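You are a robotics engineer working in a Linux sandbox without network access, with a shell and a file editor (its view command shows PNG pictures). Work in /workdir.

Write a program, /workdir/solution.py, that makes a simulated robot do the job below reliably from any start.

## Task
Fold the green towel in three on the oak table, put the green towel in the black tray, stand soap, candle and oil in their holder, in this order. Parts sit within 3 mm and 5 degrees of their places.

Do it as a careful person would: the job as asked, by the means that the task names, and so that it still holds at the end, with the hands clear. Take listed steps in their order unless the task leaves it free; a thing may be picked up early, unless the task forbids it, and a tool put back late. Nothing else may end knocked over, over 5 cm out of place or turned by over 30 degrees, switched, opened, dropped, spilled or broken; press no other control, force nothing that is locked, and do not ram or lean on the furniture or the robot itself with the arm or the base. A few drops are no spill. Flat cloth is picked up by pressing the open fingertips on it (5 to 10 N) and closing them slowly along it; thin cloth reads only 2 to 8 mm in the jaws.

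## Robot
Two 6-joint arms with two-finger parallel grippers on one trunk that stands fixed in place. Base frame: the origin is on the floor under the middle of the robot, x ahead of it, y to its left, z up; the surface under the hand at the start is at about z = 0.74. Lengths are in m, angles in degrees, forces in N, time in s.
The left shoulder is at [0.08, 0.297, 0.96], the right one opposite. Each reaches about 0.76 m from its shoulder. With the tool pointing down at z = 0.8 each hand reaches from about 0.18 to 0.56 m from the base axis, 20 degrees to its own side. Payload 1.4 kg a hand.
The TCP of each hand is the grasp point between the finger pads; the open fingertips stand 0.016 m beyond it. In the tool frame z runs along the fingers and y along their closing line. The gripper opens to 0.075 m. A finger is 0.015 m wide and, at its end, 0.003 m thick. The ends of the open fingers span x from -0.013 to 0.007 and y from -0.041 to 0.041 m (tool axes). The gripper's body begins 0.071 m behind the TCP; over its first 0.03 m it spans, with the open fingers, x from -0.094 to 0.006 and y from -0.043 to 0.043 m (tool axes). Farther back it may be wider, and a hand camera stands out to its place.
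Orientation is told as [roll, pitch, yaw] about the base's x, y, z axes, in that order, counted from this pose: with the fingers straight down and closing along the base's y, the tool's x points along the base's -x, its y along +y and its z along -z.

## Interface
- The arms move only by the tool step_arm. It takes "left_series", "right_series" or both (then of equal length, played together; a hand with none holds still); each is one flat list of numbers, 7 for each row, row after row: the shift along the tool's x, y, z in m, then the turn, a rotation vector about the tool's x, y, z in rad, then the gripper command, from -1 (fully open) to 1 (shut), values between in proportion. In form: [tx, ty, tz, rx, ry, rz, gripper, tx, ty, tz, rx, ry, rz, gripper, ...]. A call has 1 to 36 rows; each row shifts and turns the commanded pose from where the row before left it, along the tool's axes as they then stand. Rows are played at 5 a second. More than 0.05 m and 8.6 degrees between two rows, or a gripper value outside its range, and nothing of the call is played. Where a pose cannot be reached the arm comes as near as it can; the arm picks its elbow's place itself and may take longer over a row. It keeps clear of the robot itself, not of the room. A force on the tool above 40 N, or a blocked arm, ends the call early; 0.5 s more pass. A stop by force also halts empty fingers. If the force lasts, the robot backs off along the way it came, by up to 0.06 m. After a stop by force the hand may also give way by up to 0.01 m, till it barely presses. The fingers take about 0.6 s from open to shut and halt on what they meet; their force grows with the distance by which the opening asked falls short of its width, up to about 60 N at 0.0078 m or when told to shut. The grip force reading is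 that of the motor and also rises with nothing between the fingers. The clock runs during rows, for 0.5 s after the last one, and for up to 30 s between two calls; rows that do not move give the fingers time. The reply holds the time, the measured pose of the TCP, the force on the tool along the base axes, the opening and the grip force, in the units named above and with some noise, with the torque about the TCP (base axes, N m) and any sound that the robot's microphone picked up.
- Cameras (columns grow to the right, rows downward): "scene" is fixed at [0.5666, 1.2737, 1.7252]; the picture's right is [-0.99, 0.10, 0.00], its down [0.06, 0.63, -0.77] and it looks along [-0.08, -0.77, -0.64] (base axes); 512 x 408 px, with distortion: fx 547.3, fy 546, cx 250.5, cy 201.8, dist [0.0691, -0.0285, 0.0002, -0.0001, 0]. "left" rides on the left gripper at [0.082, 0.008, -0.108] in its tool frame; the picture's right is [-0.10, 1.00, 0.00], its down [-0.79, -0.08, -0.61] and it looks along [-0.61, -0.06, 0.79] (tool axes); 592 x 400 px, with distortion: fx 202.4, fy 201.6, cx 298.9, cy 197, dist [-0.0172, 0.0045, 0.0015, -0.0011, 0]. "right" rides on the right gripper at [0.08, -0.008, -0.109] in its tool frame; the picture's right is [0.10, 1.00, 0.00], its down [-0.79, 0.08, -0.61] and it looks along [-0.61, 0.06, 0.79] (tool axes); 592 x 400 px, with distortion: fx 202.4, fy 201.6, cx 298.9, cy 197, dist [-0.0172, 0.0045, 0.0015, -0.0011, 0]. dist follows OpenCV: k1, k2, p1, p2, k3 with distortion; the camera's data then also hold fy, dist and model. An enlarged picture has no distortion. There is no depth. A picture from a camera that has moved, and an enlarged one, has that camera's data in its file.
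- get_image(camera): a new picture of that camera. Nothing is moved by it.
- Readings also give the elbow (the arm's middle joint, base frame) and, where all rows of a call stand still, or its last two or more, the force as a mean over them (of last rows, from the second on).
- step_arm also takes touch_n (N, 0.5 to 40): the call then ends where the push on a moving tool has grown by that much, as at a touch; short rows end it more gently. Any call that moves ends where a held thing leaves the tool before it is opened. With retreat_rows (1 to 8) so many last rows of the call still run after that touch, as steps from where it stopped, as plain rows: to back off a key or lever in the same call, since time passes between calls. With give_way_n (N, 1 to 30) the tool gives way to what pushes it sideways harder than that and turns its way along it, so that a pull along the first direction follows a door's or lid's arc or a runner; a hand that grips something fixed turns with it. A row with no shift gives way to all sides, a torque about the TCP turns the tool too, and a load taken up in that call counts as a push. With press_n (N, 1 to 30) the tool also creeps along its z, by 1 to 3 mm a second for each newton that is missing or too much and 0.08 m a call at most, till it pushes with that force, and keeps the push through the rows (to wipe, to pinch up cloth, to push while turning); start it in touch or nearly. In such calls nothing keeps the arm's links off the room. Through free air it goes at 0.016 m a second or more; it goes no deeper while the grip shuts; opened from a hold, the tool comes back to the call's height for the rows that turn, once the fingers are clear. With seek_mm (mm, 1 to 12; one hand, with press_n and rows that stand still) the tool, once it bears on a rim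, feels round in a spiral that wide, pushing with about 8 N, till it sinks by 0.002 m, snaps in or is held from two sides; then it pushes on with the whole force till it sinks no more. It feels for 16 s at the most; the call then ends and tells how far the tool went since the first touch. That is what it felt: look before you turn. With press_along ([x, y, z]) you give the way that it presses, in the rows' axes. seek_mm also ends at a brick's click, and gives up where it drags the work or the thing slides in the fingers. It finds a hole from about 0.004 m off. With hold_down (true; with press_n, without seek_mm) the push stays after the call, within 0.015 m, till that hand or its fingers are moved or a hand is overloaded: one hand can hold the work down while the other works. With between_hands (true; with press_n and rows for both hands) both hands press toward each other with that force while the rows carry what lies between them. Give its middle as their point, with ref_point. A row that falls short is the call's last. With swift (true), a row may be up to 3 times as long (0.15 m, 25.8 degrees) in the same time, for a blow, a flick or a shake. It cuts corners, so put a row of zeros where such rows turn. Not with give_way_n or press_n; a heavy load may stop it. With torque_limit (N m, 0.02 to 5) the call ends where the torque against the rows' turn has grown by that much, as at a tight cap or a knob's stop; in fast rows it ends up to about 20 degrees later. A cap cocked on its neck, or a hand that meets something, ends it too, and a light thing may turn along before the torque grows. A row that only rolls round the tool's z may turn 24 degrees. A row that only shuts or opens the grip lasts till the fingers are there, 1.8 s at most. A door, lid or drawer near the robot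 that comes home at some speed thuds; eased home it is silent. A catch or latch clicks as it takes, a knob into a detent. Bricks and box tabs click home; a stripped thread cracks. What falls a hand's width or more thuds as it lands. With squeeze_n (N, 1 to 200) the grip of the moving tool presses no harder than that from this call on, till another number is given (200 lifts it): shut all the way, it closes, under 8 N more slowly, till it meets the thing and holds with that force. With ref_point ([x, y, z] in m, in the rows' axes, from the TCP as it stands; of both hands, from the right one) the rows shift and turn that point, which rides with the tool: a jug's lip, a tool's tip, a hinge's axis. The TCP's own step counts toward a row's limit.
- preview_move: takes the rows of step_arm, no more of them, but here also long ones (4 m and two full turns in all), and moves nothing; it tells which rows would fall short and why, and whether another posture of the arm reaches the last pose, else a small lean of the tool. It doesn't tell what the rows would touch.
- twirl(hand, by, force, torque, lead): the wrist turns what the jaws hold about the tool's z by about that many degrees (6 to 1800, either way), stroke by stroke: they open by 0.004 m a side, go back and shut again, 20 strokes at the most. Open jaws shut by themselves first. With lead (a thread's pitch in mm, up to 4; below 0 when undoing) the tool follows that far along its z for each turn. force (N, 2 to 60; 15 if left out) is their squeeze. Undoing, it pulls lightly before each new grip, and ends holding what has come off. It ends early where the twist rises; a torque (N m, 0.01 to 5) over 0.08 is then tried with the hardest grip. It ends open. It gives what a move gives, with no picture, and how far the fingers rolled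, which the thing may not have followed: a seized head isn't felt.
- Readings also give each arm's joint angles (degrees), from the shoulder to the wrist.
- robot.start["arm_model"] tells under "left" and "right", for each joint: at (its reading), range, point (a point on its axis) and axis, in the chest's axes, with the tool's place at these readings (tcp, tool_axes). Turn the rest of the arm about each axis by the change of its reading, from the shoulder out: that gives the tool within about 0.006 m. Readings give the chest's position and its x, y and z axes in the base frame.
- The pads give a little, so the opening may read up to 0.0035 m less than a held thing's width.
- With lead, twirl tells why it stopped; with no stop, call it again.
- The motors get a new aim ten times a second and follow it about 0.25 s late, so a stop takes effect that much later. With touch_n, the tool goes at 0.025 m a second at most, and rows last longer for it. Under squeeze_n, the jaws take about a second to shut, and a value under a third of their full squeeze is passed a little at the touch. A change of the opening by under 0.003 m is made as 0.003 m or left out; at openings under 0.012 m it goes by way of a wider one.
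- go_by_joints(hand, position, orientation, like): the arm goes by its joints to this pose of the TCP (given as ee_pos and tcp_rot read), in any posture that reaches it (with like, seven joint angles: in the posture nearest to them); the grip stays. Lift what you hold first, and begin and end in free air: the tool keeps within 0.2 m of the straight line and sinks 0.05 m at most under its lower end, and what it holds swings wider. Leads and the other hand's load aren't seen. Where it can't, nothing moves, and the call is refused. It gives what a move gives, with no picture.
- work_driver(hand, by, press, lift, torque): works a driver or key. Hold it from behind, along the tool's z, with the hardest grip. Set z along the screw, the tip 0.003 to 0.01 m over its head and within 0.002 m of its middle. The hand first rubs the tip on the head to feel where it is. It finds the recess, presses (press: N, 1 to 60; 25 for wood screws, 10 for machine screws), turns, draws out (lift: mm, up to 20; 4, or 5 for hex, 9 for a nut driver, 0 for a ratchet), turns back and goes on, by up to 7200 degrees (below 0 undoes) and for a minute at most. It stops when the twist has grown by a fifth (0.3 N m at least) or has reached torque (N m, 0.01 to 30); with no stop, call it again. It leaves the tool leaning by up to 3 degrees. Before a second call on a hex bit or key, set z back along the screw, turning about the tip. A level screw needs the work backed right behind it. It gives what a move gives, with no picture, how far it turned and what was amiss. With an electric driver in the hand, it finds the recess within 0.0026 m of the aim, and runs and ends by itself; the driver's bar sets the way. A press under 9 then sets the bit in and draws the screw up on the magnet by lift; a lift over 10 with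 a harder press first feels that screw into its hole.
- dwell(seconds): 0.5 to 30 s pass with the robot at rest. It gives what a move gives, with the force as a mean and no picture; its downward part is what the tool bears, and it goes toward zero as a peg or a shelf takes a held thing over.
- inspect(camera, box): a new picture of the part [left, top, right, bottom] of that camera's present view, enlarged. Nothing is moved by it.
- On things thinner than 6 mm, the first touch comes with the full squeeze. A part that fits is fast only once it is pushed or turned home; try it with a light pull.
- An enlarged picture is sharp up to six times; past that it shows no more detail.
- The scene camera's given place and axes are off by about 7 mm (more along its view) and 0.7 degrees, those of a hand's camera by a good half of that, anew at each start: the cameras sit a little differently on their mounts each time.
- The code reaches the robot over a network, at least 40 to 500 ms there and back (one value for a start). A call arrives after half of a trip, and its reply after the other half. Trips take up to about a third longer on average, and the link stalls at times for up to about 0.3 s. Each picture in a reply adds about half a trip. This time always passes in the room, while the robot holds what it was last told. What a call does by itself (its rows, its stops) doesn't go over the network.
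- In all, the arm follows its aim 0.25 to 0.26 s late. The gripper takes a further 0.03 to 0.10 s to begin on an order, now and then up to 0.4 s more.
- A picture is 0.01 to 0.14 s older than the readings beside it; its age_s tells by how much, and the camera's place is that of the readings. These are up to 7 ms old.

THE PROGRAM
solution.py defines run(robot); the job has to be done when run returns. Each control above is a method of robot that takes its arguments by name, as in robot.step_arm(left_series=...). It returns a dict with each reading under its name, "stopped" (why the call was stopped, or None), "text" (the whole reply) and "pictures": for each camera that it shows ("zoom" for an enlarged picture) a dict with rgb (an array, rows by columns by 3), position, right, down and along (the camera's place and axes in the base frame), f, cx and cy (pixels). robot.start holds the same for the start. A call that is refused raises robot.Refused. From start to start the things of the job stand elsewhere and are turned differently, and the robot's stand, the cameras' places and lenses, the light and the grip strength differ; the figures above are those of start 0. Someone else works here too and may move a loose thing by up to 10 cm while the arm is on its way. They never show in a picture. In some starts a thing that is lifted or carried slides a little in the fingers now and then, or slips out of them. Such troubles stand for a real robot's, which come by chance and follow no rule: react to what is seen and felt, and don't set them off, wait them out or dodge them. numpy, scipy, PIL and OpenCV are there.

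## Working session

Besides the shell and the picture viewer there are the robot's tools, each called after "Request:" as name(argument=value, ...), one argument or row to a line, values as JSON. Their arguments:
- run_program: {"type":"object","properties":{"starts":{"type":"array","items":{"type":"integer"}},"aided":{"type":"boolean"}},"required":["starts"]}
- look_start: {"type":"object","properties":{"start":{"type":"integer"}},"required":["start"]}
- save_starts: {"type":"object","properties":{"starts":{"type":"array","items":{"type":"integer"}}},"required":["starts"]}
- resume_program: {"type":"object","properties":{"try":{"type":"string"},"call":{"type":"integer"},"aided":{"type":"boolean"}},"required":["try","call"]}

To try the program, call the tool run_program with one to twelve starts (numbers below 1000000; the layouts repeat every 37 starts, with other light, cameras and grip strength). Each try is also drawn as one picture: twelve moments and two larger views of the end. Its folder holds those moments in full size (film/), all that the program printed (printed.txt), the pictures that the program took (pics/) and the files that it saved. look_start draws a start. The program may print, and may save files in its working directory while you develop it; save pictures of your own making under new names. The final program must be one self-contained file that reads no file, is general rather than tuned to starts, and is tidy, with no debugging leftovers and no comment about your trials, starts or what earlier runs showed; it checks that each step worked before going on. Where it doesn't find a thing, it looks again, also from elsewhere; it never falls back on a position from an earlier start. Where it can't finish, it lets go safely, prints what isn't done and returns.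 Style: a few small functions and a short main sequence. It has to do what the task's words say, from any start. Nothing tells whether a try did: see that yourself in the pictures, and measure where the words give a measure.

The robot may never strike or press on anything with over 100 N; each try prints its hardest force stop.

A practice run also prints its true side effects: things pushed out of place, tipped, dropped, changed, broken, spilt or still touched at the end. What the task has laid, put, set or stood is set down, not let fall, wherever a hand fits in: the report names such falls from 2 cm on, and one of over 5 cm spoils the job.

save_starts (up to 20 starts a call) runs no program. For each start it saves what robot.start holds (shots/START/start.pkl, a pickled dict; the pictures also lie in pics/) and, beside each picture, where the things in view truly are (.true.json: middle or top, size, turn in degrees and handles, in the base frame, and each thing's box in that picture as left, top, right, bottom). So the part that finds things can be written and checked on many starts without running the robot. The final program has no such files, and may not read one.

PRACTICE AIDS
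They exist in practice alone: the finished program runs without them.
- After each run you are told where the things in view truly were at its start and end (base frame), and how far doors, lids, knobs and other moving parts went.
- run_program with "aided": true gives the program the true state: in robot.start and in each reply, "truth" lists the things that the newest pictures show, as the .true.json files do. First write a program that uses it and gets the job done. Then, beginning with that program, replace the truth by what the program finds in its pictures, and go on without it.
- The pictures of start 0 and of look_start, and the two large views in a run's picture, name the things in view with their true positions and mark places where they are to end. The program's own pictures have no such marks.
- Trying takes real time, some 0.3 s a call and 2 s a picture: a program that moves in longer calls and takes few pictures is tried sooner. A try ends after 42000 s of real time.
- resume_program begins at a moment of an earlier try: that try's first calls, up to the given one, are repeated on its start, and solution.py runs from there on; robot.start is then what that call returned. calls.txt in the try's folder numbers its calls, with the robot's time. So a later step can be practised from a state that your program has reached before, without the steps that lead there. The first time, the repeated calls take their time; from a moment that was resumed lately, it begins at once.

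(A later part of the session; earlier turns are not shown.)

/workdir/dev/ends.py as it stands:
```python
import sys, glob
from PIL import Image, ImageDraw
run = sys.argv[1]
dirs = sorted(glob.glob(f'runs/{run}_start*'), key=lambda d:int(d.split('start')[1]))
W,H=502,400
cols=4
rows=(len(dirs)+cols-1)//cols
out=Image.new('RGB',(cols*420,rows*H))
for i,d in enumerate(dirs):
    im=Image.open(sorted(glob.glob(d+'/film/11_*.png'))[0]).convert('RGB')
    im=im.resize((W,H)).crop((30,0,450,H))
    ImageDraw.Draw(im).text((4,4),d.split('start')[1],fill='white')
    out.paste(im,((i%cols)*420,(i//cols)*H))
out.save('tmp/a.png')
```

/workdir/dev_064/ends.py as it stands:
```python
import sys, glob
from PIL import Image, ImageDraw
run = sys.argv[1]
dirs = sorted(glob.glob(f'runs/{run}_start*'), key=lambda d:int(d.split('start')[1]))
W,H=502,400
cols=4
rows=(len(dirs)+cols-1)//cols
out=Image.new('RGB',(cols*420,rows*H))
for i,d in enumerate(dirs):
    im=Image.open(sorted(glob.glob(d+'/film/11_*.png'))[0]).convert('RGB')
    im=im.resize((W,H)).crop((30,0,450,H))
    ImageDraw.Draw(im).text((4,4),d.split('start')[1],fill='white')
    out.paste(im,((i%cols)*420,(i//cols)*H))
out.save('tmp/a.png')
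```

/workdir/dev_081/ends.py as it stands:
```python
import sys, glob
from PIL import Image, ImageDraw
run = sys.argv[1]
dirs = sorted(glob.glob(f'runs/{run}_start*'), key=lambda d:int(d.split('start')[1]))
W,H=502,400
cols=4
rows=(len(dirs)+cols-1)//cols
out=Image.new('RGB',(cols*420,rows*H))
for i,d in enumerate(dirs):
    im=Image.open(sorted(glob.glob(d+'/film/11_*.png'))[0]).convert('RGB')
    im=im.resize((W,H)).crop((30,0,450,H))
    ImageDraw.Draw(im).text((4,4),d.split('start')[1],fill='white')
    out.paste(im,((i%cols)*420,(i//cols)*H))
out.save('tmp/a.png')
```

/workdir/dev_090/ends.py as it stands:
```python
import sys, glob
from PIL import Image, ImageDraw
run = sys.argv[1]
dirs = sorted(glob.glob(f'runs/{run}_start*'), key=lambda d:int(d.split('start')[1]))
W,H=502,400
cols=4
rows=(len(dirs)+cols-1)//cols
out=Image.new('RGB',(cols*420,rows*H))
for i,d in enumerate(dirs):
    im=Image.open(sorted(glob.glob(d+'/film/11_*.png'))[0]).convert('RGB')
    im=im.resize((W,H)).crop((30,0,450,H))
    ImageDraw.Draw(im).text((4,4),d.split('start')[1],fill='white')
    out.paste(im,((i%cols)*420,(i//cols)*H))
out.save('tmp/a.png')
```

View /workdir/tmp/a.png

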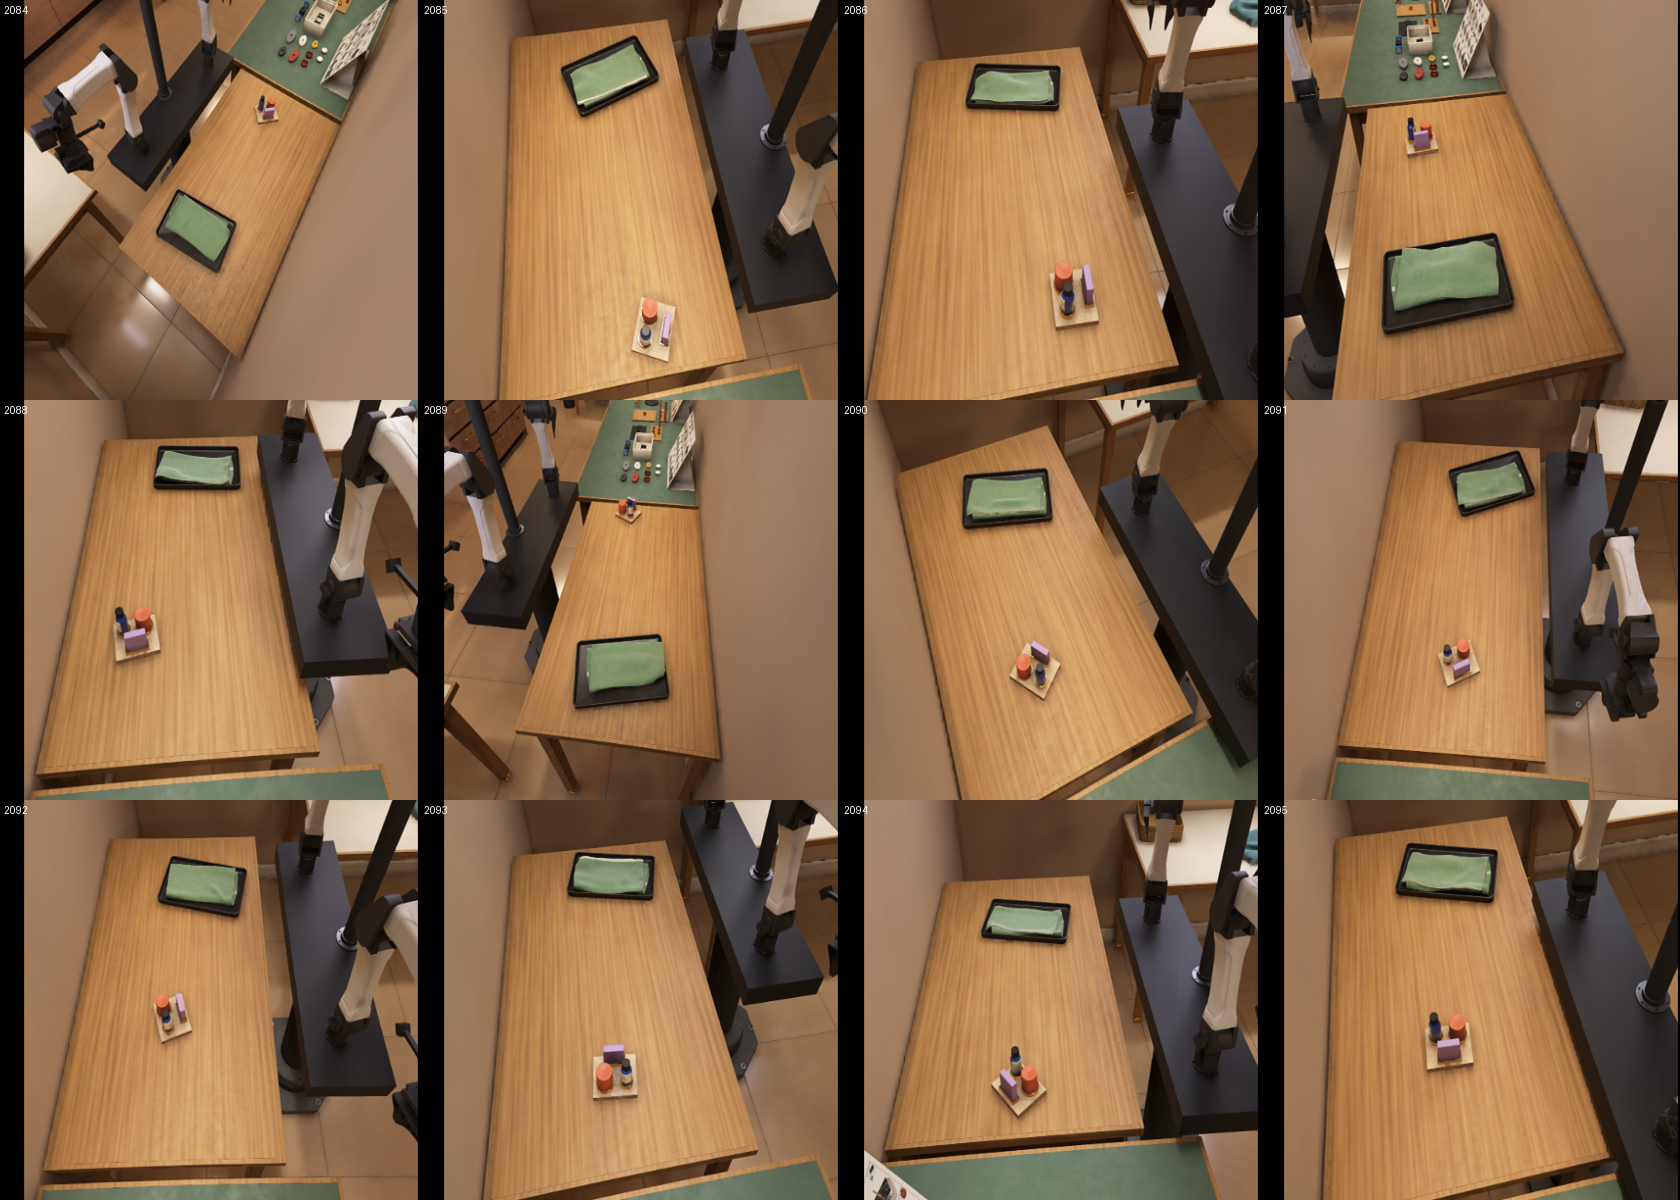

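Request:
run_program(
  starts=[2109,2110,2111,2112,2113,2114,2115,2116,2117,2118,2119,2120],
)

```text
start 2109: the program ran to its end; ended at 635 s after 343 calls; force stops 0; side effects: none; picture: runs/091_start2109/film.png
truly, at the start (base frame, m): green towel middle [0.533, 0.028, 0.769], its own corners [[0.424, 0.092, 0.748], [0.53, 0.085, 0.743], [0.664, -0.047, 0.743], [0.528, 0.089, 0.75]], 19% lying open; oak table top [0.585, -0.03, 0.74], turned 90.0 degrees; guest tray top [0.511, -0.305, 0.745], turned -101.0 degrees; stone holder middle [0.608, 0.336, 0.755], turned -162.0 degrees; guest soap middle [0.3, 0.351, 0.77], turned -65.0 degrees; votive candle middle [0.37, 0.362, 0.767], turned -71.0 degrees; bath oil middle [0.349, 0.174, 0.782], turned -77.0 degrees; black tray middle [0.511, -0.305, 0.751], turned -101.0 degrees
truly, at the end (base frame, m): green towel middle [0.506, -0.317, 0.755], its own corners [[0.355, -0.371, 0.772], [0.647, -0.42, 0.75], [0.658, -0.301, 0.749], [0.372, -0.24, 0.757]], 37% lying open; oak table top [0.585, -0.03, 0.74], turned 90.0 degrees; guest tray top [0.511, -0.305, 0.745], turned -101.0 degrees; stone holder middle [0.608, 0.336, 0.755], turned -162.0 degrees; guest soap middle [0.619, 0.302, 0.786], turned 18.0 degrees; votive candle middle [0.629, 0.364, 0.783], turned -40.0 degrees; bath oil middle [0.571, 0.345, 0.798], turned -71.0 degrees
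Trouble: a move was stopped: stopped in row 2 (right hand): the held thing left the tool; the commanded pose is now the measured one

start 2110: the program ran to its end; ended at 690 s after 322 calls; force stops 0; side effects: none; picture: runs/091_start2110/film.png
truly, at the start (base frame, m): green towel middle [0.487, -0.124, 0.762], its own corners [[0.392, -0.044, 0.748], [0.483, -0.071, 0.743], [0.611, -0.223, 0.743], [0.501, -0.063, 0.742]], 27% lying open; oak table top [0.535, -0.08, 0.74], turned 90.0 degrees; guest tray top [0.424, -0.363, 0.745], turned -96.0 degrees; stone holder middle [0.586, 0.298, 0.755], turned -123.0 degrees; guest soap middle [0.436, 0.41, 0.77], turned -66.0 degrees; votive candle middle [0.318, 0.108, 0.767], turned 79.0 degrees; bath oil middle [0.351, 0.379, 0.782], turned 115.0 degrees; black pebble middle [0.359, 0.781, 0.748], turned -93.0 degrees; red pebble middle [0.445, 0.789, 0.749], turned -95.0 degrees; black tray middle [0.424, -0.363, 0.751], turned -96.0 degrees
truly, at the end (base frame, m): green towel middle [0.423, -0.37, 0.755], its own corners [[0.574, -0.462, 0.759], [0.278, -0.433, 0.772], [0.286, -0.304, 0.759], [0.577, -0.344, 0.749]], 37% lying open; oak table top [0.535, -0.08, 0.74], turned 90.0 degrees; guest tray top [0.424, -0.363, 0.745], turned -96.0 degrees; stone holder middle [0.586, 0.298, 0.755], turned -123.0 degrees; guest soap middle [0.617, 0.279, 0.786], turned 57.0 degrees; votive candle middle [0.585, 0.332, 0.783], turned 101.0 degrees; bath oil middle [0.551, 0.282, 0.798], turned 130.0 degrees

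start 2111: the program ran to its end; ended at 638 s after 365 calls; force stops 0; side effects: none; picture: runs/091_start2111/film.png
truly, at the start (base frame, m): green towel middle [0.449, -0.256, 0.768], its own corners [[0.366, -0.158, 0.749], [0.45, -0.19, 0.743], [0.549, -0.366, 0.745], [0.5, -0.192, 0.743]], 20% lying open; oak table top [0.485, -0.23, 0.74], turned 90.0 degrees; guest tray top [0.483, -0.527, 0.745], turned -81.0 degrees; stone holder middle [0.495, 0.221, 0.755], turned 19.0 degrees; guest soap middle [0.361, 0.308, 0.77], turned 167.0 degrees; votive candle middle [0.221, 0.019, 0.767], turned 157.0 degrees; bath oil middle [0.31, 0.051, 0.782], turned 117.0 degrees; black tray middle [0.483, -0.527, 0.751], turned -81.0 degrees
truly, at the end (base frame, m): green towel middle [0.481, -0.511, 0.754], its own corners [[0.348, -0.602, 0.756], [0.639, -0.547, 0.749], [0.625, -0.412, 0.756], [0.332, -0.452, 0.755]], 36% lying open; oak table top [0.485, -0.23, 0.74], turned 90.0 degrees; guest tray top [0.483, -0.527, 0.745], turned -81.0 degrees; stone holder middle [0.495, 0.221, 0.755], turned 19.0 degrees; guest soap middle [0.484, 0.254, 0.786], turned -161.0 degrees; votive candle middle [0.475, 0.193, 0.783], turned 171.0 degrees; bath oil middle [0.533, 0.213, 0.798], turned -143.0 degrees; black pebble middle [0.31, 0.631, 0.748], turned -93.0 degrees

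start 2112: the program ran to its end; ended at 584 s after 265 calls; force stops 0; side effects: none; picture: runs/091_start2112/film.png
truly, at the start (base frame, m): green towel middle [0.495, 0.007, 0.765], its own corners [[0.396, 0.096, 0.749], [0.494, 0.069, 0.743], [0.59, -0.104, 0.757], [0.513, 0.061, 0.745]], 22% lying open; guest tray top [0.56, -0.461, 0.745], turned -98.0 degrees; stone holder middle [0.607, 0.215, 0.755], turned 162.0 degrees; guest soap middle [0.36, 0.472, 0.77], turned -100.0 degrees; votive candle middle [0.469, 0.422, 0.767], turned 140.0 degrees; bath oil middle [0.326, 0.18, 0.782], turned 167.0 degrees
truly, at the end (base frame, m): green towel middle [0.565, -0.456, 0.759], its own corners [[0.7, -0.515, 0.753], [0.419, -0.468, 0.754], [0.469, -0.355, 0.758], [0.75, -0.442, 0.764]], 35% lying open; oak table top [0.585, -0.03, 0.74], turned 90.0 degrees; stone holder middle [0.607, 0.215, 0.755], turned 162.0 degrees; guest soap middle [0.596, 0.182, 0.786], turned 162.0 degrees; votive candle middle [0.641, 0.227, 0.783], turned 79.0 degrees; bath oil middle [0.582, 0.245, 0.798], turned -125.0 degrees

start 2113: the program ran to its end; ended at 548 s after 310 calls; force stops 0; side effects: none; picture: runs/091_start2113/film.png
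truly, at the start (base frame, m): green towel middle [0.45, -0.233, 0.769], its own corners [[0.353, -0.155, 0.745], [0.444, -0.173, 0.743], [0.565, -0.335, 0.743], [0.446, -0.179, 0.75]], 18% lying open; oak table top [0.485, -0.23, 0.74], turned 90.0 degrees; guest tray top [0.391, -0.51, 0.745], turned -76.0 degrees; stone holder middle [0.61, 0.078, 0.755], turned 145.0 degrees; guest soap middle [0.4, 0.297, 0.77], turned -114.0 degrees; votive candle middle [0.356, 0.04, 0.767], turned -137.0 degrees; bath oil middle [0.227, 0.203, 0.782], turned -74.0 degrees; black pebble middle [0.31, 0.631, 0.748], turned -93.0 degrees; red pebble middle [0.395, 0.638, 0.749], turned -95.0 degrees; candle cup middle [0.48, 0.63, 0.746], turned 90.0 degrees; grey pebble middle [0.311, 0.774, 0.749], turned -86.0 degrees; candle cup middle [0.48, 0.71, 0.746], turned 90.0 degrees; white pebble middle [0.394, 0.785, 0.748], turned -84.0 degrees; tea light middle [0.555, 0.71, 0.748], turned 90.0 degrees
truly, at the end (base frame, m): green towel middle [0.389, -0.505, 0.754], its own corners [[0.545, -0.535, 0.753], [0.254, -0.587, 0.761], [0.245, -0.453, 0.765], [0.535, -0.412, 0.754]], 36% lying open; oak table top [0.485, -0.23, 0.74], turned 90.0 degrees; guest tray top [0.391, -0.51, 0.745], turned -76.0 degrees; stone holder middle [0.61, 0.078, 0.755], turned 145.0 degrees; guest soap middle [0.59, 0.048, 0.786], turned 145.0 degrees; votive candle middle [0.646, 0.078, 0.783], turned -106.0 degrees; bath oil middle [0.595, 0.113, 0.798], turned -85.0 degrees; black pebble middle [0.31, 0.631, 0.748], turned -93.0 degrees

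start 2114: the program ran to its end; ended at 730 s after 372 calls; force stops 0; side effects: none; picture: runs/091_start2114/film.png
truly, at the start (base frame, m): green towel middle [0.397, -0.396, 0.767], its own corners [[0.334, -0.284, 0.748], [0.423, -0.357, 0.743], [0.445, -0.537, 0.747], [0.429, -0.342, 0.748]], 21% lying open; oak table top [0.485, -0.33, 0.74], turned 90.0 degrees; guest tray top [0.355, -0.763, 0.745], turned -83.0 degrees; stone holder middle [0.618, -0.02, 0.755], turned 7.0 degrees; guest soap middle [0.258, 0.164, 0.77], turned -63.0 degrees; votive candle middle [0.42, 0.029, 0.767], turned 154.0 degrees; bath oil middle [0.253, 0.029, 0.782], turned 84.0 degrees; black pebble middle [0.31, 0.531, 0.748], turned -93.0 degrees; red pebble middle [0.395, 0.538, 0.749], turned -95.0 degrees; candle cup middle [0.48, 0.53, 0.746], turned 90.0 degrees; candle cup middle [0.48, 0.61, 0.746], turned 90.0 degrees; grey pebble middle [0.311, 0.674, 0.749], turned -86.0 degrees; white pebble middle [0.394, 0.685, 0.748], turned -84.0 degrees; tea light middle [0.555, 0.61, 0.748], turned 90.0 degrees; yellow pebble middle [0.48, 0.706, 0.748], turned -88.0 degrees
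truly, at the end (base frame, m): green towel middle [0.348, -0.758, 0.755], its own corners [[0.499, -0.814, 0.754], [0.205, -0.834, 0.755], [0.212, -0.685, 0.775], [0.509, -0.681, 0.771]], 36% lying open; oak table top [0.485, -0.33, 0.74], turned 90.0 degrees; guest tray top [0.355, -0.763, 0.745], turned -83.0 degrees; stone holder middle [0.619, -0.02, 0.755], turned 7.0 degrees; guest soap middle [0.615, 0.015, 0.786], turned 6.0 degrees; votive candle middle [0.593, -0.043, 0.783], turned 124.0 degrees; bath oil middle [0.655, -0.036, 0.798], turned 76.0 degrees
Trouble: the soap has slid in the fingers

start 2115: the program ran to its end; ended at 865 s after 439 calls; force stops 0; side effects: none; picture: runs/091_start2115/film.png
truly, at the start (base frame, m): green towel middle [0.605, -0.077, 0.766], its own corners [[0.525, 0.022, 0.75], [0.62, -0.018, 0.743], [0.687, -0.197, 0.746], [0.606, 0.013, 0.743]], 19% lying open; guest tray top [0.557, -0.501, 0.745], turned -88.0 degrees; stone holder middle [0.418, 0.226, 0.755], turned 162.0 degrees; guest soap middle [0.451, 0.429, 0.77], turned 35.0 degrees; votive candle middle [0.47, 0.349, 0.767], turned 36.0 degrees; bath oil middle [0.495, 0.116, 0.782], turned -87.0 degrees
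truly, at the end (base frame, m): green towel middle [0.559, -0.482, 0.756], its own corners [[0.723, -0.426, 0.753], [0.429, -0.397, 0.767], [0.414, -0.521, 0.754], [0.703, -0.531, 0.765]], 36% lying open; oak table top [0.635, -0.08, 0.74], turned 90.0 degrees; guest tray top [0.557, -0.501, 0.745], turned -88.0 degrees; stone holder middle [0.418, 0.226, 0.755], turned 162.0 degrees; guest soap middle [0.408, 0.192, 0.786], turned -18.0 degrees; votive candle middle [0.452, 0.237, 0.783], turned 54.0 degrees; bath oil middle [0.394, 0.256, 0.798], turned -111.0 degrees
Trouble: the towel cannot be pinched

start 2116: the program ran to its end; ended at 534 s after 277 calls; force stops 0; side effects: none; picture: runs/091_start2116/film.png
truly, at the start (base frame, m): green towel middle [0.499, -0.104, 0.767], its own corners [[0.389, -0.048, 0.748], [0.488, -0.049, 0.743], [0.633, -0.169, 0.743], [0.49, -0.038, 0.743]], 20% lying open; oak table top [0.535, -0.08, 0.74], turned 90.0 degrees; guest tray top [0.41, -0.38, 0.745], turned -78.0 degrees; stone holder middle [0.416, 0.319, 0.755], turned 80.0 degrees; guest soap middle [0.458, 0.11, 0.77], turned 178.0 degrees; votive candle middle [0.263, 0.16, 0.767], turned 29.0 degrees; bath oil middle [0.318, 0.295, 0.782], turned 87.0 degrees; black tray middle [0.41, -0.38, 0.751], turned -78.0 degrees
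truly, at the end (base frame, m): green towel middle [0.416, -0.359, 0.757], its own corners [[0.574, -0.38, 0.756], [0.283, -0.453, 0.758], [0.274, -0.3, 0.773], [0.562, -0.277, 0.766]], 34% lying open; oak table top [0.535, -0.08, 0.74], turned 90.0 degrees; guest tray top [0.41, -0.38, 0.745], turned -78.0 degrees; stone holder middle [0.416, 0.319, 0.755], turned 80.0 degrees; guest soap middle [0.38, 0.325, 0.786], turned -99.0 degrees; votive candle middle [0.431, 0.287, 0.783], turned 1.0 degrees; bath oil middle [0.442, 0.348, 0.798], turned 141.0 degrees

start 2117: the program ran to its end; ended at 851 s after 416 calls; force stops 1, the hardest at 40 N; side effects: none; picture: runs/091_start2117/film.png
truly, at the start (base frame, m): green towel middle [0.514, -0.101, 0.768], its own corners [[0.476, 0.019, 0.748], [0.55, -0.053, 0.743], [0.563, -0.237, 0.743], [0.589, -0.06, 0.743]], 19% lying open; oak table top [0.534, -0.152, 0.74], turned 45.0 degrees; guest tray top [0.209, -0.346, 0.745], turned -117.0 degrees; stone holder middle [0.771, 0.251, 0.755], turned 135.0 degrees; guest soap middle [0.642, 0.251, 0.77], turned 148.0 degrees; votive candle middle [0.506, 0.114, 0.767], turned -49.0 degrees; bath oil middle [0.453, 0.194, 0.782], turned 94.0 degrees; black tray middle [0.209, -0.346, 0.751], turned -117.0 degrees
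truly, at the end (base frame, m): green towel middle [0.198, -0.346, 0.755], its own corners [[0.11, -0.221, 0.764], [0.36, -0.377, 0.752], [0.31, -0.483, 0.764], [0.043, -0.356, 0.769]], 37% lying open; oak table top [0.534, -0.152, 0.74], turned 45.0 degrees; guest tray top [0.205, -0.347, 0.745], turned -118.0 degrees; stone holder middle [0.767, 0.254, 0.755], turned 135.0 degrees; guest soap middle [0.742, 0.229, 0.786], turned 135.0 degrees; votive candle middle [0.801, 0.248, 0.783], turned 54.0 degrees; bath oil middle [0.758, 0.292, 0.798], turned 124.0 degrees; black tray middle [0.205, -0.347, 0.751], turned -118.0 degrees
Trouble: the holder has not come along
Trouble: a move was stopped: stopped in row 4 (left hand): the force on the tool passed its limit at 40 N (the readings are from after the stop); the commanded pose is now the measured one

start 2118: the program ran to its end; ended at 947 s after 473 calls; force stops 0; side effects: none; picture: runs/091_start2118/film.png
truly, at the start (base frame, m): green towel middle [0.592, -0.071, 0.766], its own corners [[0.498, 0.009, 0.746], [0.585, -0.012, 0.743], [0.704, -0.171, 0.744], [0.615, -0.007, 0.743]], 20% lying open; oak table top [0.635, -0.08, 0.74], turned 90.0 degrees; guest tray top [0.53, -0.383, 0.745], turned -73.0 degrees; stone holder middle [0.738, 0.379, 0.755], turned -12.0 degrees; guest soap middle [0.537, 0.248, 0.77], turned 114.0 degrees; votive candle middle [0.373, 0.225, 0.767], turned -131.0 degrees; bath oil middle [0.512, 0.148, 0.782], turned -179.0 degrees; black pebble middle [0.459, 0.781, 0.748], turned -93.0 degrees; black tray middle [0.53, -0.383, 0.751], turned -73.0 degrees
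truly, at the end (base frame, m): green towel middle [0.537, -0.395, 0.754], its own corners [[0.381, -0.372, 0.757], [0.667, -0.306, 0.755], [0.717, -0.413, 0.761], [0.441, -0.514, 0.769]], 37% lying open; oak table top [0.635, -0.08, 0.74], turned 90.0 degrees; guest tray top [0.53, -0.383, 0.745], turned -73.0 degrees; stone holder middle [0.715, 0.371, 0.755], turned 2.0 degrees; guest soap middle [0.715, 0.407, 0.791], turned -178.0 degrees; votive candle middle [0.688, 0.349, 0.783], turned -151.0 degrees; bath oil middle [0.749, 0.352, 0.798], turned -120.0 degrees
Trouble: the soap has slid in the fingers
Trouble: the soap has slid in the fingers
Trouble: a move was stopped: stopped in row 4 (left hand): the held thing left the tool; the commanded pose is now the measured one

start 2119: the program ran to its end; ended at 767 s after 437 calls; force stops 0; side effects: none; picture: runs/091_start2119/film.png
truly, at the start (base frame, m): green towel middle [0.401, -0.114, 0.768], its own corners [[0.36, 0.002, 0.743], [0.426, -0.079, 0.743], [0.443, -0.259, 0.744], [0.422, -0.063, 0.743]], 20% lying open; oak table top [0.535, -0.08, 0.74], turned 90.0 degrees; guest tray top [0.49, -0.521, 0.745], turned -82.0 degrees; stone holder middle [0.521, 0.131, 0.755], turned 88.0 degrees; guest soap middle [0.563, 0.295, 0.77], turned -6.0 degrees; votive candle middle [0.375, 0.419, 0.767], turned -61.0 degrees; bath oil middle [0.279, 0.32, 0.782], turned -113.0 degrees
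truly, at the end (base frame, m): green towel middle [0.488, -0.519, 0.755], its own corners [[0.645, -0.564, 0.754], [0.35, -0.604, 0.756], [0.345, -0.452, 0.769], [0.639, -0.437, 0.763]], 35% lying open; oak table top [0.535, -0.08, 0.74], turned 90.0 degrees; guest tray top [0.49, -0.521, 0.745], turned -82.0 degrees; stone holder middle [0.52, 0.123, 0.755], turned 88.0 degrees; guest soap middle [0.484, 0.123, 0.786], turned -93.0 degrees; votive candle middle [0.54, 0.094, 0.783], turned -68.0 degrees; bath oil middle [0.541, 0.154, 0.798], turned -33.0 degrees
Trouble: the soap has slid in the fingers
Trouble: the soap has slid in the fingers
Trouble: the candle has slid in the fingers
Trouble: the oil has slid in the fingers

start 2120: the program ran to its end; ended at 666 s after 384 calls; force stops 0; side effects: none; picture: runs/091_start2120/film.png
truly, at the start (base frame, m): green towel middle [0.381, -0.141, 0.77], its own corners [[0.313, -0.024, 0.748], [0.411, -0.091, 0.743], [0.444, -0.27, 0.743], [0.434, -0.096, 0.753]], 19% lying open; oak table top [0.485, -0.13, 0.74], turned 90.0 degrees; guest tray top [0.46, -0.472, 0.745], turned -81.0 degrees; stone holder middle [0.561, 0.3, 0.755], turned -90.0 degrees; guest soap middle [0.314, 0.153, 0.77], turned 59.0 degrees; votive candle middle [0.432, 0.199, 0.767], turned -56.0 degrees; bath oil middle [0.393, 0.057, 0.782], turned -24.0 degrees; black tray middle [0.46, -0.472, 0.751], turned -81.0 degrees
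truly, at the end (base frame, m): green towel middle [0.46, -0.454, 0.757], its own corners [[0.617, -0.468, 0.753], [0.33, -0.55, 0.756], [0.318, -0.394, 0.77], [0.6, -0.35, 0.76]], 34% lying open; oak table top [0.485, -0.13, 0.74], turned 90.0 degrees; stone holder middle [0.561, 0.3, 0.755], turned -90.0 degrees; guest soap middle [0.596, 0.3, 0.786], turned 90.0 degrees; votive candle middle [0.54, 0.327, 0.783], turned -83.0 degrees; bath oil middle [0.54, 0.267, 0.798], turned 102.0 degrees; black pebble middle [0.31, 0.731, 0.748], turned -93.0 degrees
Trouble: the soap has slid in the fingers
Trouble: the oil has slid in the fingers
```

```bash
cd /workdir; cat dev/pics.py; awk '{printf "%s:%s:%s ", $1, $2, substr($4,1,1)}' runs/091_start2118/calls.txt | cut -d' ' -f270-440; echo; awk '{printf "%s:%s:%s ", $1, $2, substr($4,1,1)}' runs/091_start2117/calls.txt | cut -d' ' -f290-420; ls runs/091_start2118/pics/*.png | xargs -n1 basename | sed 's/.png//' | sort -n | tail -110 | tr '\n' ' '
```

```text
import sys,glob,os
from PIL import Image, ImageDraw
# usage: pics.py w cols run:start:from-to[:camera] ...
w,cols=int(sys.argv[1]),int(sys.argv[2]);fs=[]
for a in sys.argv[3:]:
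    r,s,n,*c=a.split(':');lo,hi=(list(map(int,n.split('-')))*2)[:2] if '-' not in n else map(int,n.split('-'))
    fs+=[f for f in sorted(glob.glob('/workdir/runs/%s_start%s/pics/*.png'%(r.zfill(3),s)),key=lambda f:int(os.path.basename(f).split('_')[0])) if lo<=int(os.path.basename(f).split('_')[0])<=hi and (not c or c[0] in f)]
h=int(w*0.75);W=Image.new('RGB',(w*min(cols,len(fs)),h*-(-len(fs)//cols)))
for k,f in enumerate(fs):
    im=Image.open(f).convert('RGB');s=min(w/im.width,h/im.height);im=im.resize((int(im.width*s),int(im.height*s)),Image.LANCZOS);ImageDraw.Draw(im).text((3,3),f.split('/')[3][4:].replace('start','s')+' '+os.path.basename(f)[:-4],fill=(255,255,0));W.paste(im,(w*(k%cols),h*(k//cols)))
W.save('/workdir/tmp/a.png');print(W.size)
270:595.1:g 271:595.6:i 272:601.9:s 273:602.2:g 274:602.6:i 275:603.2:g 276:603.6:i 277:607.4:s 278:607.7:g 279:608.2:g 280:608.6:i 281:614.4:s 282:614.8:g 283:616.1:i 284:624.0:s 285:624.3:g 286:624.8:i 287:626.2:s 288:628.2:s 289:629.5:s 290:632.0:s 291:632.4:g 292:633.8:s 293:638.6:s 294:638.9:g 295:640.4:s 296:645.2:s 297:649.3:s 298:651.5:s 299:653.1:s 300:654.7:s 301:656.5:s 302:661.2:s 303:661.5:g 304:662.0:i 305:662.5:g 306:662.9:i 307:667.7:s 308:668.0:g 309:668.7:g 310:669.1:i 311:675.8:s 312:676.1:g 313:676.6:i 314:677.1:g 315:677.5:i 316:681.7:s 317:682.0:g 318:682.5:g 319:683.0:i 320:689.1:s 321:689.4:g 322:689.8:i 323:690.3:g 324:690.8:i 325:694.6:s 326:695.0:g 327:695.4:g 328:695.9:i 329:701.6:s 330:701.9:g 331:703.2:i 332:711.4:s 333:711.7:g 334:712.2:i 335:713.8:s 336:715.8:s 337:717.0:s 338:719.4:s 339:719.7:g 340:721.1:s 341:725.8:s 342:726.1:g 343:726.6:g 344:727.0:i 345:729.0:s 346:730.2:s 347:731.5:s 348:732.7:s 349:736.7:s 350:738.9:s 351:740.1:s 352:741.3:s 353:742.6:s 354:744.0:s 355:745.2:s 356:749.2:s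 357:751.4:s 358:752.7:s 359:753.9:s 360:755.0:s 361:756.3:s 362:757.5:s 363:761.6:s 364:763.8:s 365:765.0:s 366:766.3:s 367:770.3:s 368:772.5:s 369:773.7:s 370:775.0:s 371:776.2:s 372:777.4:s 373:781.4:s 374:783.7:s 375:786.9:s 376:788.5:s 377:790.1:s 378:790.4:g 379:790.9:i 380:795.9:s 381:796.2:g 382:796.6:i 383:797.1:i 384:798.5:i 385:803.6:s 386:804.0:g 387:804.4:i 388:805.8:s 389:807.9:s 390:809.1:s 391:811.5:s 392:811.8:g 393:813.2:s 394:815.4:s 395:817.8:s 396:822.3:s 397:822.6:g 398:823.1:i 399:823.6:g 400:824.0:i 401:828.2:s 402:828.5:g 403:829.0:g 404:829.5:i 405:835.8:s 406:836.0:g 407:836.5:i 408:837.0:g 409:837.5:i 410:841.2:s 411:841.5:g 412:842.0:g 413:842.4:i 414:848.3:s 415:848.6:g 416:850.0:i 417:855.5:s 418:855.8:g 419:856.2:i 420:857.6:s 421:859.6:s 422:860.8:s 423:863.4:s 424:863.7:g 425:865.1:s 426:868.6:s 427:868.9:g 428:869.4:g 429:869.9:i 430:871.9:s 431:875.9:s 432:878.1:s 433:879.6:s 434:881.2:s 435:881.5:g 436:882.0:i 437:887.1:s 438:887.4:g 439:887.9:i 440:889.3:i

290:631.2:g 291:631.7:g 292:632.1:i 293:634.2:s 294:638.2:s 295:640.5:s 296:643.0:s 297:644.8:s 298:645.2:g 299:645.6:i 300:651.3:s 301:651.6:g 302:652.0:i 303:652.6:i 304:653.1:i 305:654.6:i 306:661.4:s 307:661.7:g 308:662.1:i 309:663.6:s 310:665.4:s 311:666.6:s 312:669.7:s 313:670.0:g 314:671.5:s 315:675.6:s 316:676.0:g 317:676.5:g 318:677.0:i 319:679.0:s 320:680.3:s 321:681.7:s 322:683.0:s 323:687.0:s 324:689.2:s 325:690.6:s 326:691.8:s 327:693.2:s 328:694.4:s 329:695.7:s 330:699.8:s 331:702.0:s 332:703.2:s 333:704.4:s 334:705.6:s 335:706.8:s 336:708.1:s 337:712.1:s 338:714.3:s 339:716.6:s 340:718.2:s 341:718.6:g 342:719.1:i 343:724.5:s 344:724.9:g 345:725.3:i 346:725.9:i 347:727.4:i 348:733.3:s 349:733.6:g 350:734.1:i 351:735.5:s 352:737.5:s 353:738.7:s 354:741.4:s 355:741.7:g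 356:743.0:s 357:747.1:s 358:747.4:g 359:747.9:g 360:748.4:i 361:750.4:s 362:751.8:s 363:753.0:s 364:754.3:s 365:758.3:s 366:760.6:s 367:762.9:s 368:764.5:s 369:764.8:g 370:765.3:i 371:770.3:s 372:770.7:g 373:771.1:i 374:775.5:s 375:776.9:s 376:778.2:s 377:779.8:s 378:781.7:s 379:783.5:s 380:785.3:s 381:787.1:s 382:788.8:s 383:790.6:s 384:792.3:s 385:795.6:s 386:796.0:g 387:796.5:i 388:797.0:g 389:798.5:i 390:804.0:s 391:805.4:s 392:807.1:s 393:808.7:s 394:810.4:s 395:812.0:s 396:813.6:s 397:818.9:s 398:819.2:g 399:819.8:i 400:820.2:g 401:821.6:i 402:827.3:s 403:828.8:s 404:830.0:s 405:831.2:s 406:832.6:s 407:834.1:s 408:835.8:s 409:837.2:s 410:838.6:s 411:840.1:s 412:841.6:s 413:843.2:s 414:848.8:s 415:849.1:g 416:850.5:i 
265_scene 266_zoom 268_left 269_zoom 274_left 277_left 287_scene 288_zoom 289_scene 290_zoom 292_left 293_left 294_zoom 296_scene 297_zoom 298_scene 299_zoom 301_left 302_left 303_zoom 305_scene 306_zoom 307_scene 308_zoom 310_left 311_left 312_zoom 314_scene 315_zoom 317_left 318_zoom 323_left 326_left 336_scene 337_zoom 338_scene 339_zoom 341_left 342_left 343_zoom 345_scene 346_zoom 347_scene 348_zoom 350_left 351_left 352_zoom 354_scene 355_zoom 356_scene 357_zoom 359_left 360_left 361_zoom 363_scene 364_zoom 366_left 367_zoom 372_left 375_left 376_left 377_zoom 413_left 414_zoom 416_scene 417_zoom 418_zoom 419_zoom 421_left 422_zoom 427_left 432_scene 433_zoom 434_scene 435_zoom 437_left 438_left 439_zoom 441_scene 442_zoom 443_scene 444_zoom 446_left 447_left 448_zoom 450_scene 451_zoom 453_left 454_zoom 459_left 462_left 463_left 464_zoom 470_left 471_zoom 473_scene 474_zoom 475_zoom 477_left 478_zoom 483_left 486_left 487_left 488_zoom 489_scene 490_zoom 504_left 505_zoom 507_scene 508_zoom 
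```

```bash
cd /workdir; python dev/pics.py 420 4 091:2118:367-377 091:2118:414-414 091:2118:419-419 091:2118:464-464 091:2118:508-508; cp tmp/a.png tmp/b.png; grep -n -A32 '^def shove' dev/p7_fold.py; python - <<'E'
import glob,re,numpy as np
# all tap sequences in debug runs: heights of the ends, and the true seated height
rows=[]
for f in sorted(glob.glob('/workdir/runs/0[4-9]*/log.txt')):
    L=open(f).read()
    for p in L.split('\nPLAN ')[1:]:
        t=[float(x.split()[2]) for x in re.findall(r'\ntap \[[^]]*\] \[([^]]*)\]',p)]
        s=re.search(r"SEATED.*\]\)?\)?, \(?([-\d.]+)",p)
        if t and s: rows.append((f.split('/')[3],p.split('\n')[0],t,float(s[1]),'wiggled' in p))
print(len(rows))
ok=[r for r in rows if r[3]<0.0175]
print('final',np.percentile([r[2][-1] for r in ok],[0,1,5,50,95,99,100]))
print('rim',np.percentile([x for r in ok for x in r[2][:-1]],[0,1,5,25,50,95,100]))
for r in rows:
    if r[3]>=0.0175 or r[2][-1]>2.5 or r[4]: print(r)
E
```

```text
(1680, 945)
203:def shove(cell, thing, goal, inside=False):
204-    """Slide a flat thing to a pose in short strokes of the open fingertips, set against its side or inside its rim."""
205-    arm, sign = nearest_arm(cell, thing.middle), 1 if inside else -1
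206-    way = upright(thing.middle, azimuth((goal - thing.T)[:3, 3]))
207-    rails = (apply(way, [[sign * u, side * WIDEST / 2, 0] for u in np.arange(0, 0.25, 0.002)]) for side in (1, -1))
208-    touch = edge_frame(*(rail[np.argmax(outside(thing.T, thing.size, rail) > -0.006 * sign)] for rail in rails))
209-    ends = shifted(touch, -0.022 * way[:3, 0]), goal @ inverse(thing.T) @ touch
210-    path = [pushing_pose(arm, blend(*ends, share), 40 * bool(thing.load)) for share in np.linspace(0, 1, 8)]
211-    path = [T for T in path if T is not None]
212-    if len(path) < 6 or min(clearance(T, WIDEST, cell.obstacles(thing, *thing.load)) for T in path) < 0.005:
213-        raise Failed(f"there is no room to push the {thing.name}")
214-    arm.opening = WIDEST
215-    travel({arm: shifted(path[0], 0.03 * UP)})
216-    settle(arm, path[0], 0.002)
217-    handshot(arm, 'shove') #D
218-    for T in path[1:]:
219-        move({arm: [T]}, step=0.008, rest=1)
220-        log('STROKE', round(1000 * (arm.tip[2] - TABLE), 1), round(np.degrees(np.arccos(-arm.T[2, 2])) - np.degrees(np.arccos(-T[2, 2])), 1), (1000 * (arm.T - T)[:2, 3]).round(1)) #D
221-    handshot(arm, 'shove'); log('SHOVE', thing.name, (goal - thing.T)[:2, 3], [round(np.degrees(np.arccos(-T[2, 2]))) for T in path], round(np.degrees(yaw_of(path[0])))) #D
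222-    back = shifted(arm.T, -0.012 * way[:3, 0])
223-    move({arm: [back, shifted(back, 0.04 * UP)]}, step=0.015)
224-    thing.T = goal
225-
226-
227-def draw_tray_out(cell):
228-    """Find the tray; where it stands too near for the hand to reach over it, slide it out along its length."""
229-    survey(cell, [cell.tray])
230-    reach = norm((cell.tray.middle - cell.right.shoulder)[:2])
231-    if reach < 0.27:
232-        cell.homes.setdefault(cell.tray, cell.tray.T)
233-        shove(cell, cell.tray, shifted(cell.tray.T, (0.31 - reach) * tray_frame(cell)[:3, 0]), inside=True)
234-        survey(cell, [cell.tray])
235-        log('DRAWN', true_error(cell, cell.tray), cell.tray.middle) #D
327
final [-4.4   -3.076 -2.2   -0.6    1.86   3.152  5.   ]
rim [ 3.6    4.955  6.155  8.3    9.35  12.145 15.5  ]
('049_start201', 'oil left tilt 40 0.033 3.59', [7.7, 8.8, 8.8, 7.1, -3.6], 0.016, True)
('049_start7', 'soap left tilt 15 0.018 0.99', [-0.8], 0.016, True)
('050_start201', 'oil left tilt 40 0.033 3.55', [8.8, 6.0, 7.6, 6.1, 8.3, 7.1, 7.8, 9.2, -4.4], 0.016, True)
('050_start304', 'soap left tilt 50 0.018 3.96', [4.4, 14.0, 5.6, 5.5, 12.7, 12.2, 10.3, 10.0, 9.3, 19.3, 9.3], 0.021, True)
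('050_start305', 'oil left tilt 55 0.033 5.1', [8.3, 5.6, -3.9], 0.016, True)
('050_start306', 'soap left tilt 20 0.018 1.18', [2.6], 0.016, False)
('050_start7', 'soap left tilt 15 0.018 0.99', [3.0], 0.016, False)
('051_start32', 'soap left tilt 60 0.06 6.83', [7.8, -3.1], 0.016, True)
('051_start32', 'oil left tilt 50 0.033 4.66', [8.4, 6.4, -2.4], 0.016, True)
('052_start304', 'soap left tilt 45 0.018 2.22', [-1.5], 0.016, True)
('053_start304', 'oil left tilt 35 0.033 2.83', [-1.4], 0.016, True)
('053_start82', 'candle left tilt 55 0.046 4.98', [-2.8], 0.0155, True)
('054_start156', 'candle left tilt 45 0.046 3.37', [13.3, 3.4], 0.0155, True)
('054_start305', 'oil left tilt 55 0.033 5.16', [4.6, -1.5], 0.016, True)
('054_start8', 'candle left tilt 45 0.046 4.15', [5.9, 6.2, -2.3], 0.0155, True)
('054_start8', 'oil left tilt 35 0.033 2.54', [-1.5], 0.016, True)
('054_start82', 'soap left tilt 45 0.018 2.39', [-2.3], 0.016, True)
('055_start12', 'candle left tilt 10 0.046 0.64', [3.6, 3.3], 0.0155, True)
('055_start4', 'soap left tilt 35 0.018 2.19', [7.7, -1.6], 0.016, True)
('055_start4', 'candle left tilt 50 0.046 3.76', [8.5, 2.6], 0.0195, True)
('056_start413', 'oil left tilt 20 0.033 0.86', [3.2], 0.016, True)
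('056_start414', 'soap left tilt 15 0.018 0.99', [-1.9], 0.016, True)
('063_start193', 'candle left tilt 45 0.046 3.31', [5.1, -2.1], 0.0155, True)
('063_start2006', 'candle left tilt 45 0.046 4.11', [2.1], 0.0155, True)
('079_start62', 'candle left tilt 45 0.046 2.62', [11.2, 10.1, 11.3, -0.3], 0.0155, True)
('079_start63', 'soap left tilt 10 0.018 1.05', [15.3, 10.7, 5.0], 0.016, True)
('079_start63', 'candle left tilt 5 0.046 0.64', [2.6], 0.0155, False)
('079_start70', 'candle left tilt 30 0.046 1.6', [5.6, -2.1], 0.0155, True)
('088_start45', 'candle left tilt 45 0.046 3.46', [7.3, 5.7, -1.8], 0.0155, True)
```

View /workdir/tmp/b.png

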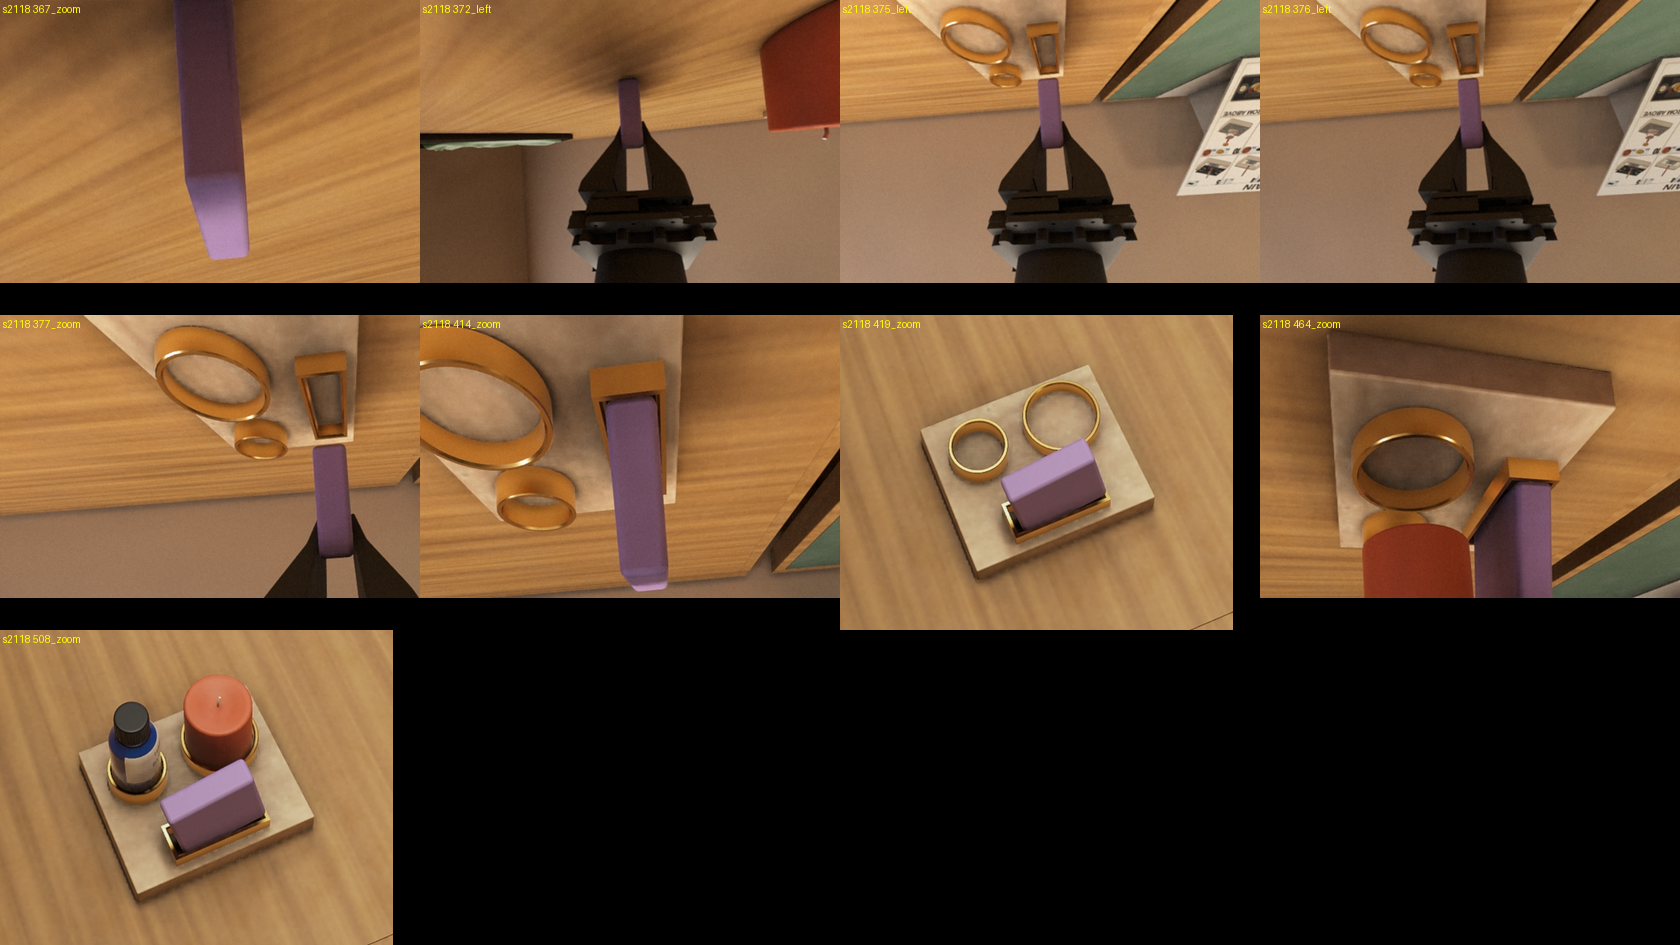

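```bash
cd /workdir; cmp solution.py solution_090.py && echo same; wc -l solution.py dev/p*.py; python dev/ends.py 091; ls runs | tail -15
```

```text
same
  2389 solution.py
   276 dev/p0_core.py
   292 dev/p1_arm.py
   263 dev/p2_things.py
   130 dev/p3_calib.py
   178 dev/p4_cell.py
   472 dev/p5_towel.py
    38 dev/p6_lane.py
   316 dev/p7_fold.py
   394 dev/p8_items.py
    87 dev/p9_main.py
    11 dev/pics.py
  4846 total
090_start2093
090_start2094
090_start2095
091_start2109
091_start2110
091_start2111
091_start2112
091_start2113
091_start2114
091_start2115
091_start2116
091_start2117
091_start2118
091_start2119
091_start2120
```

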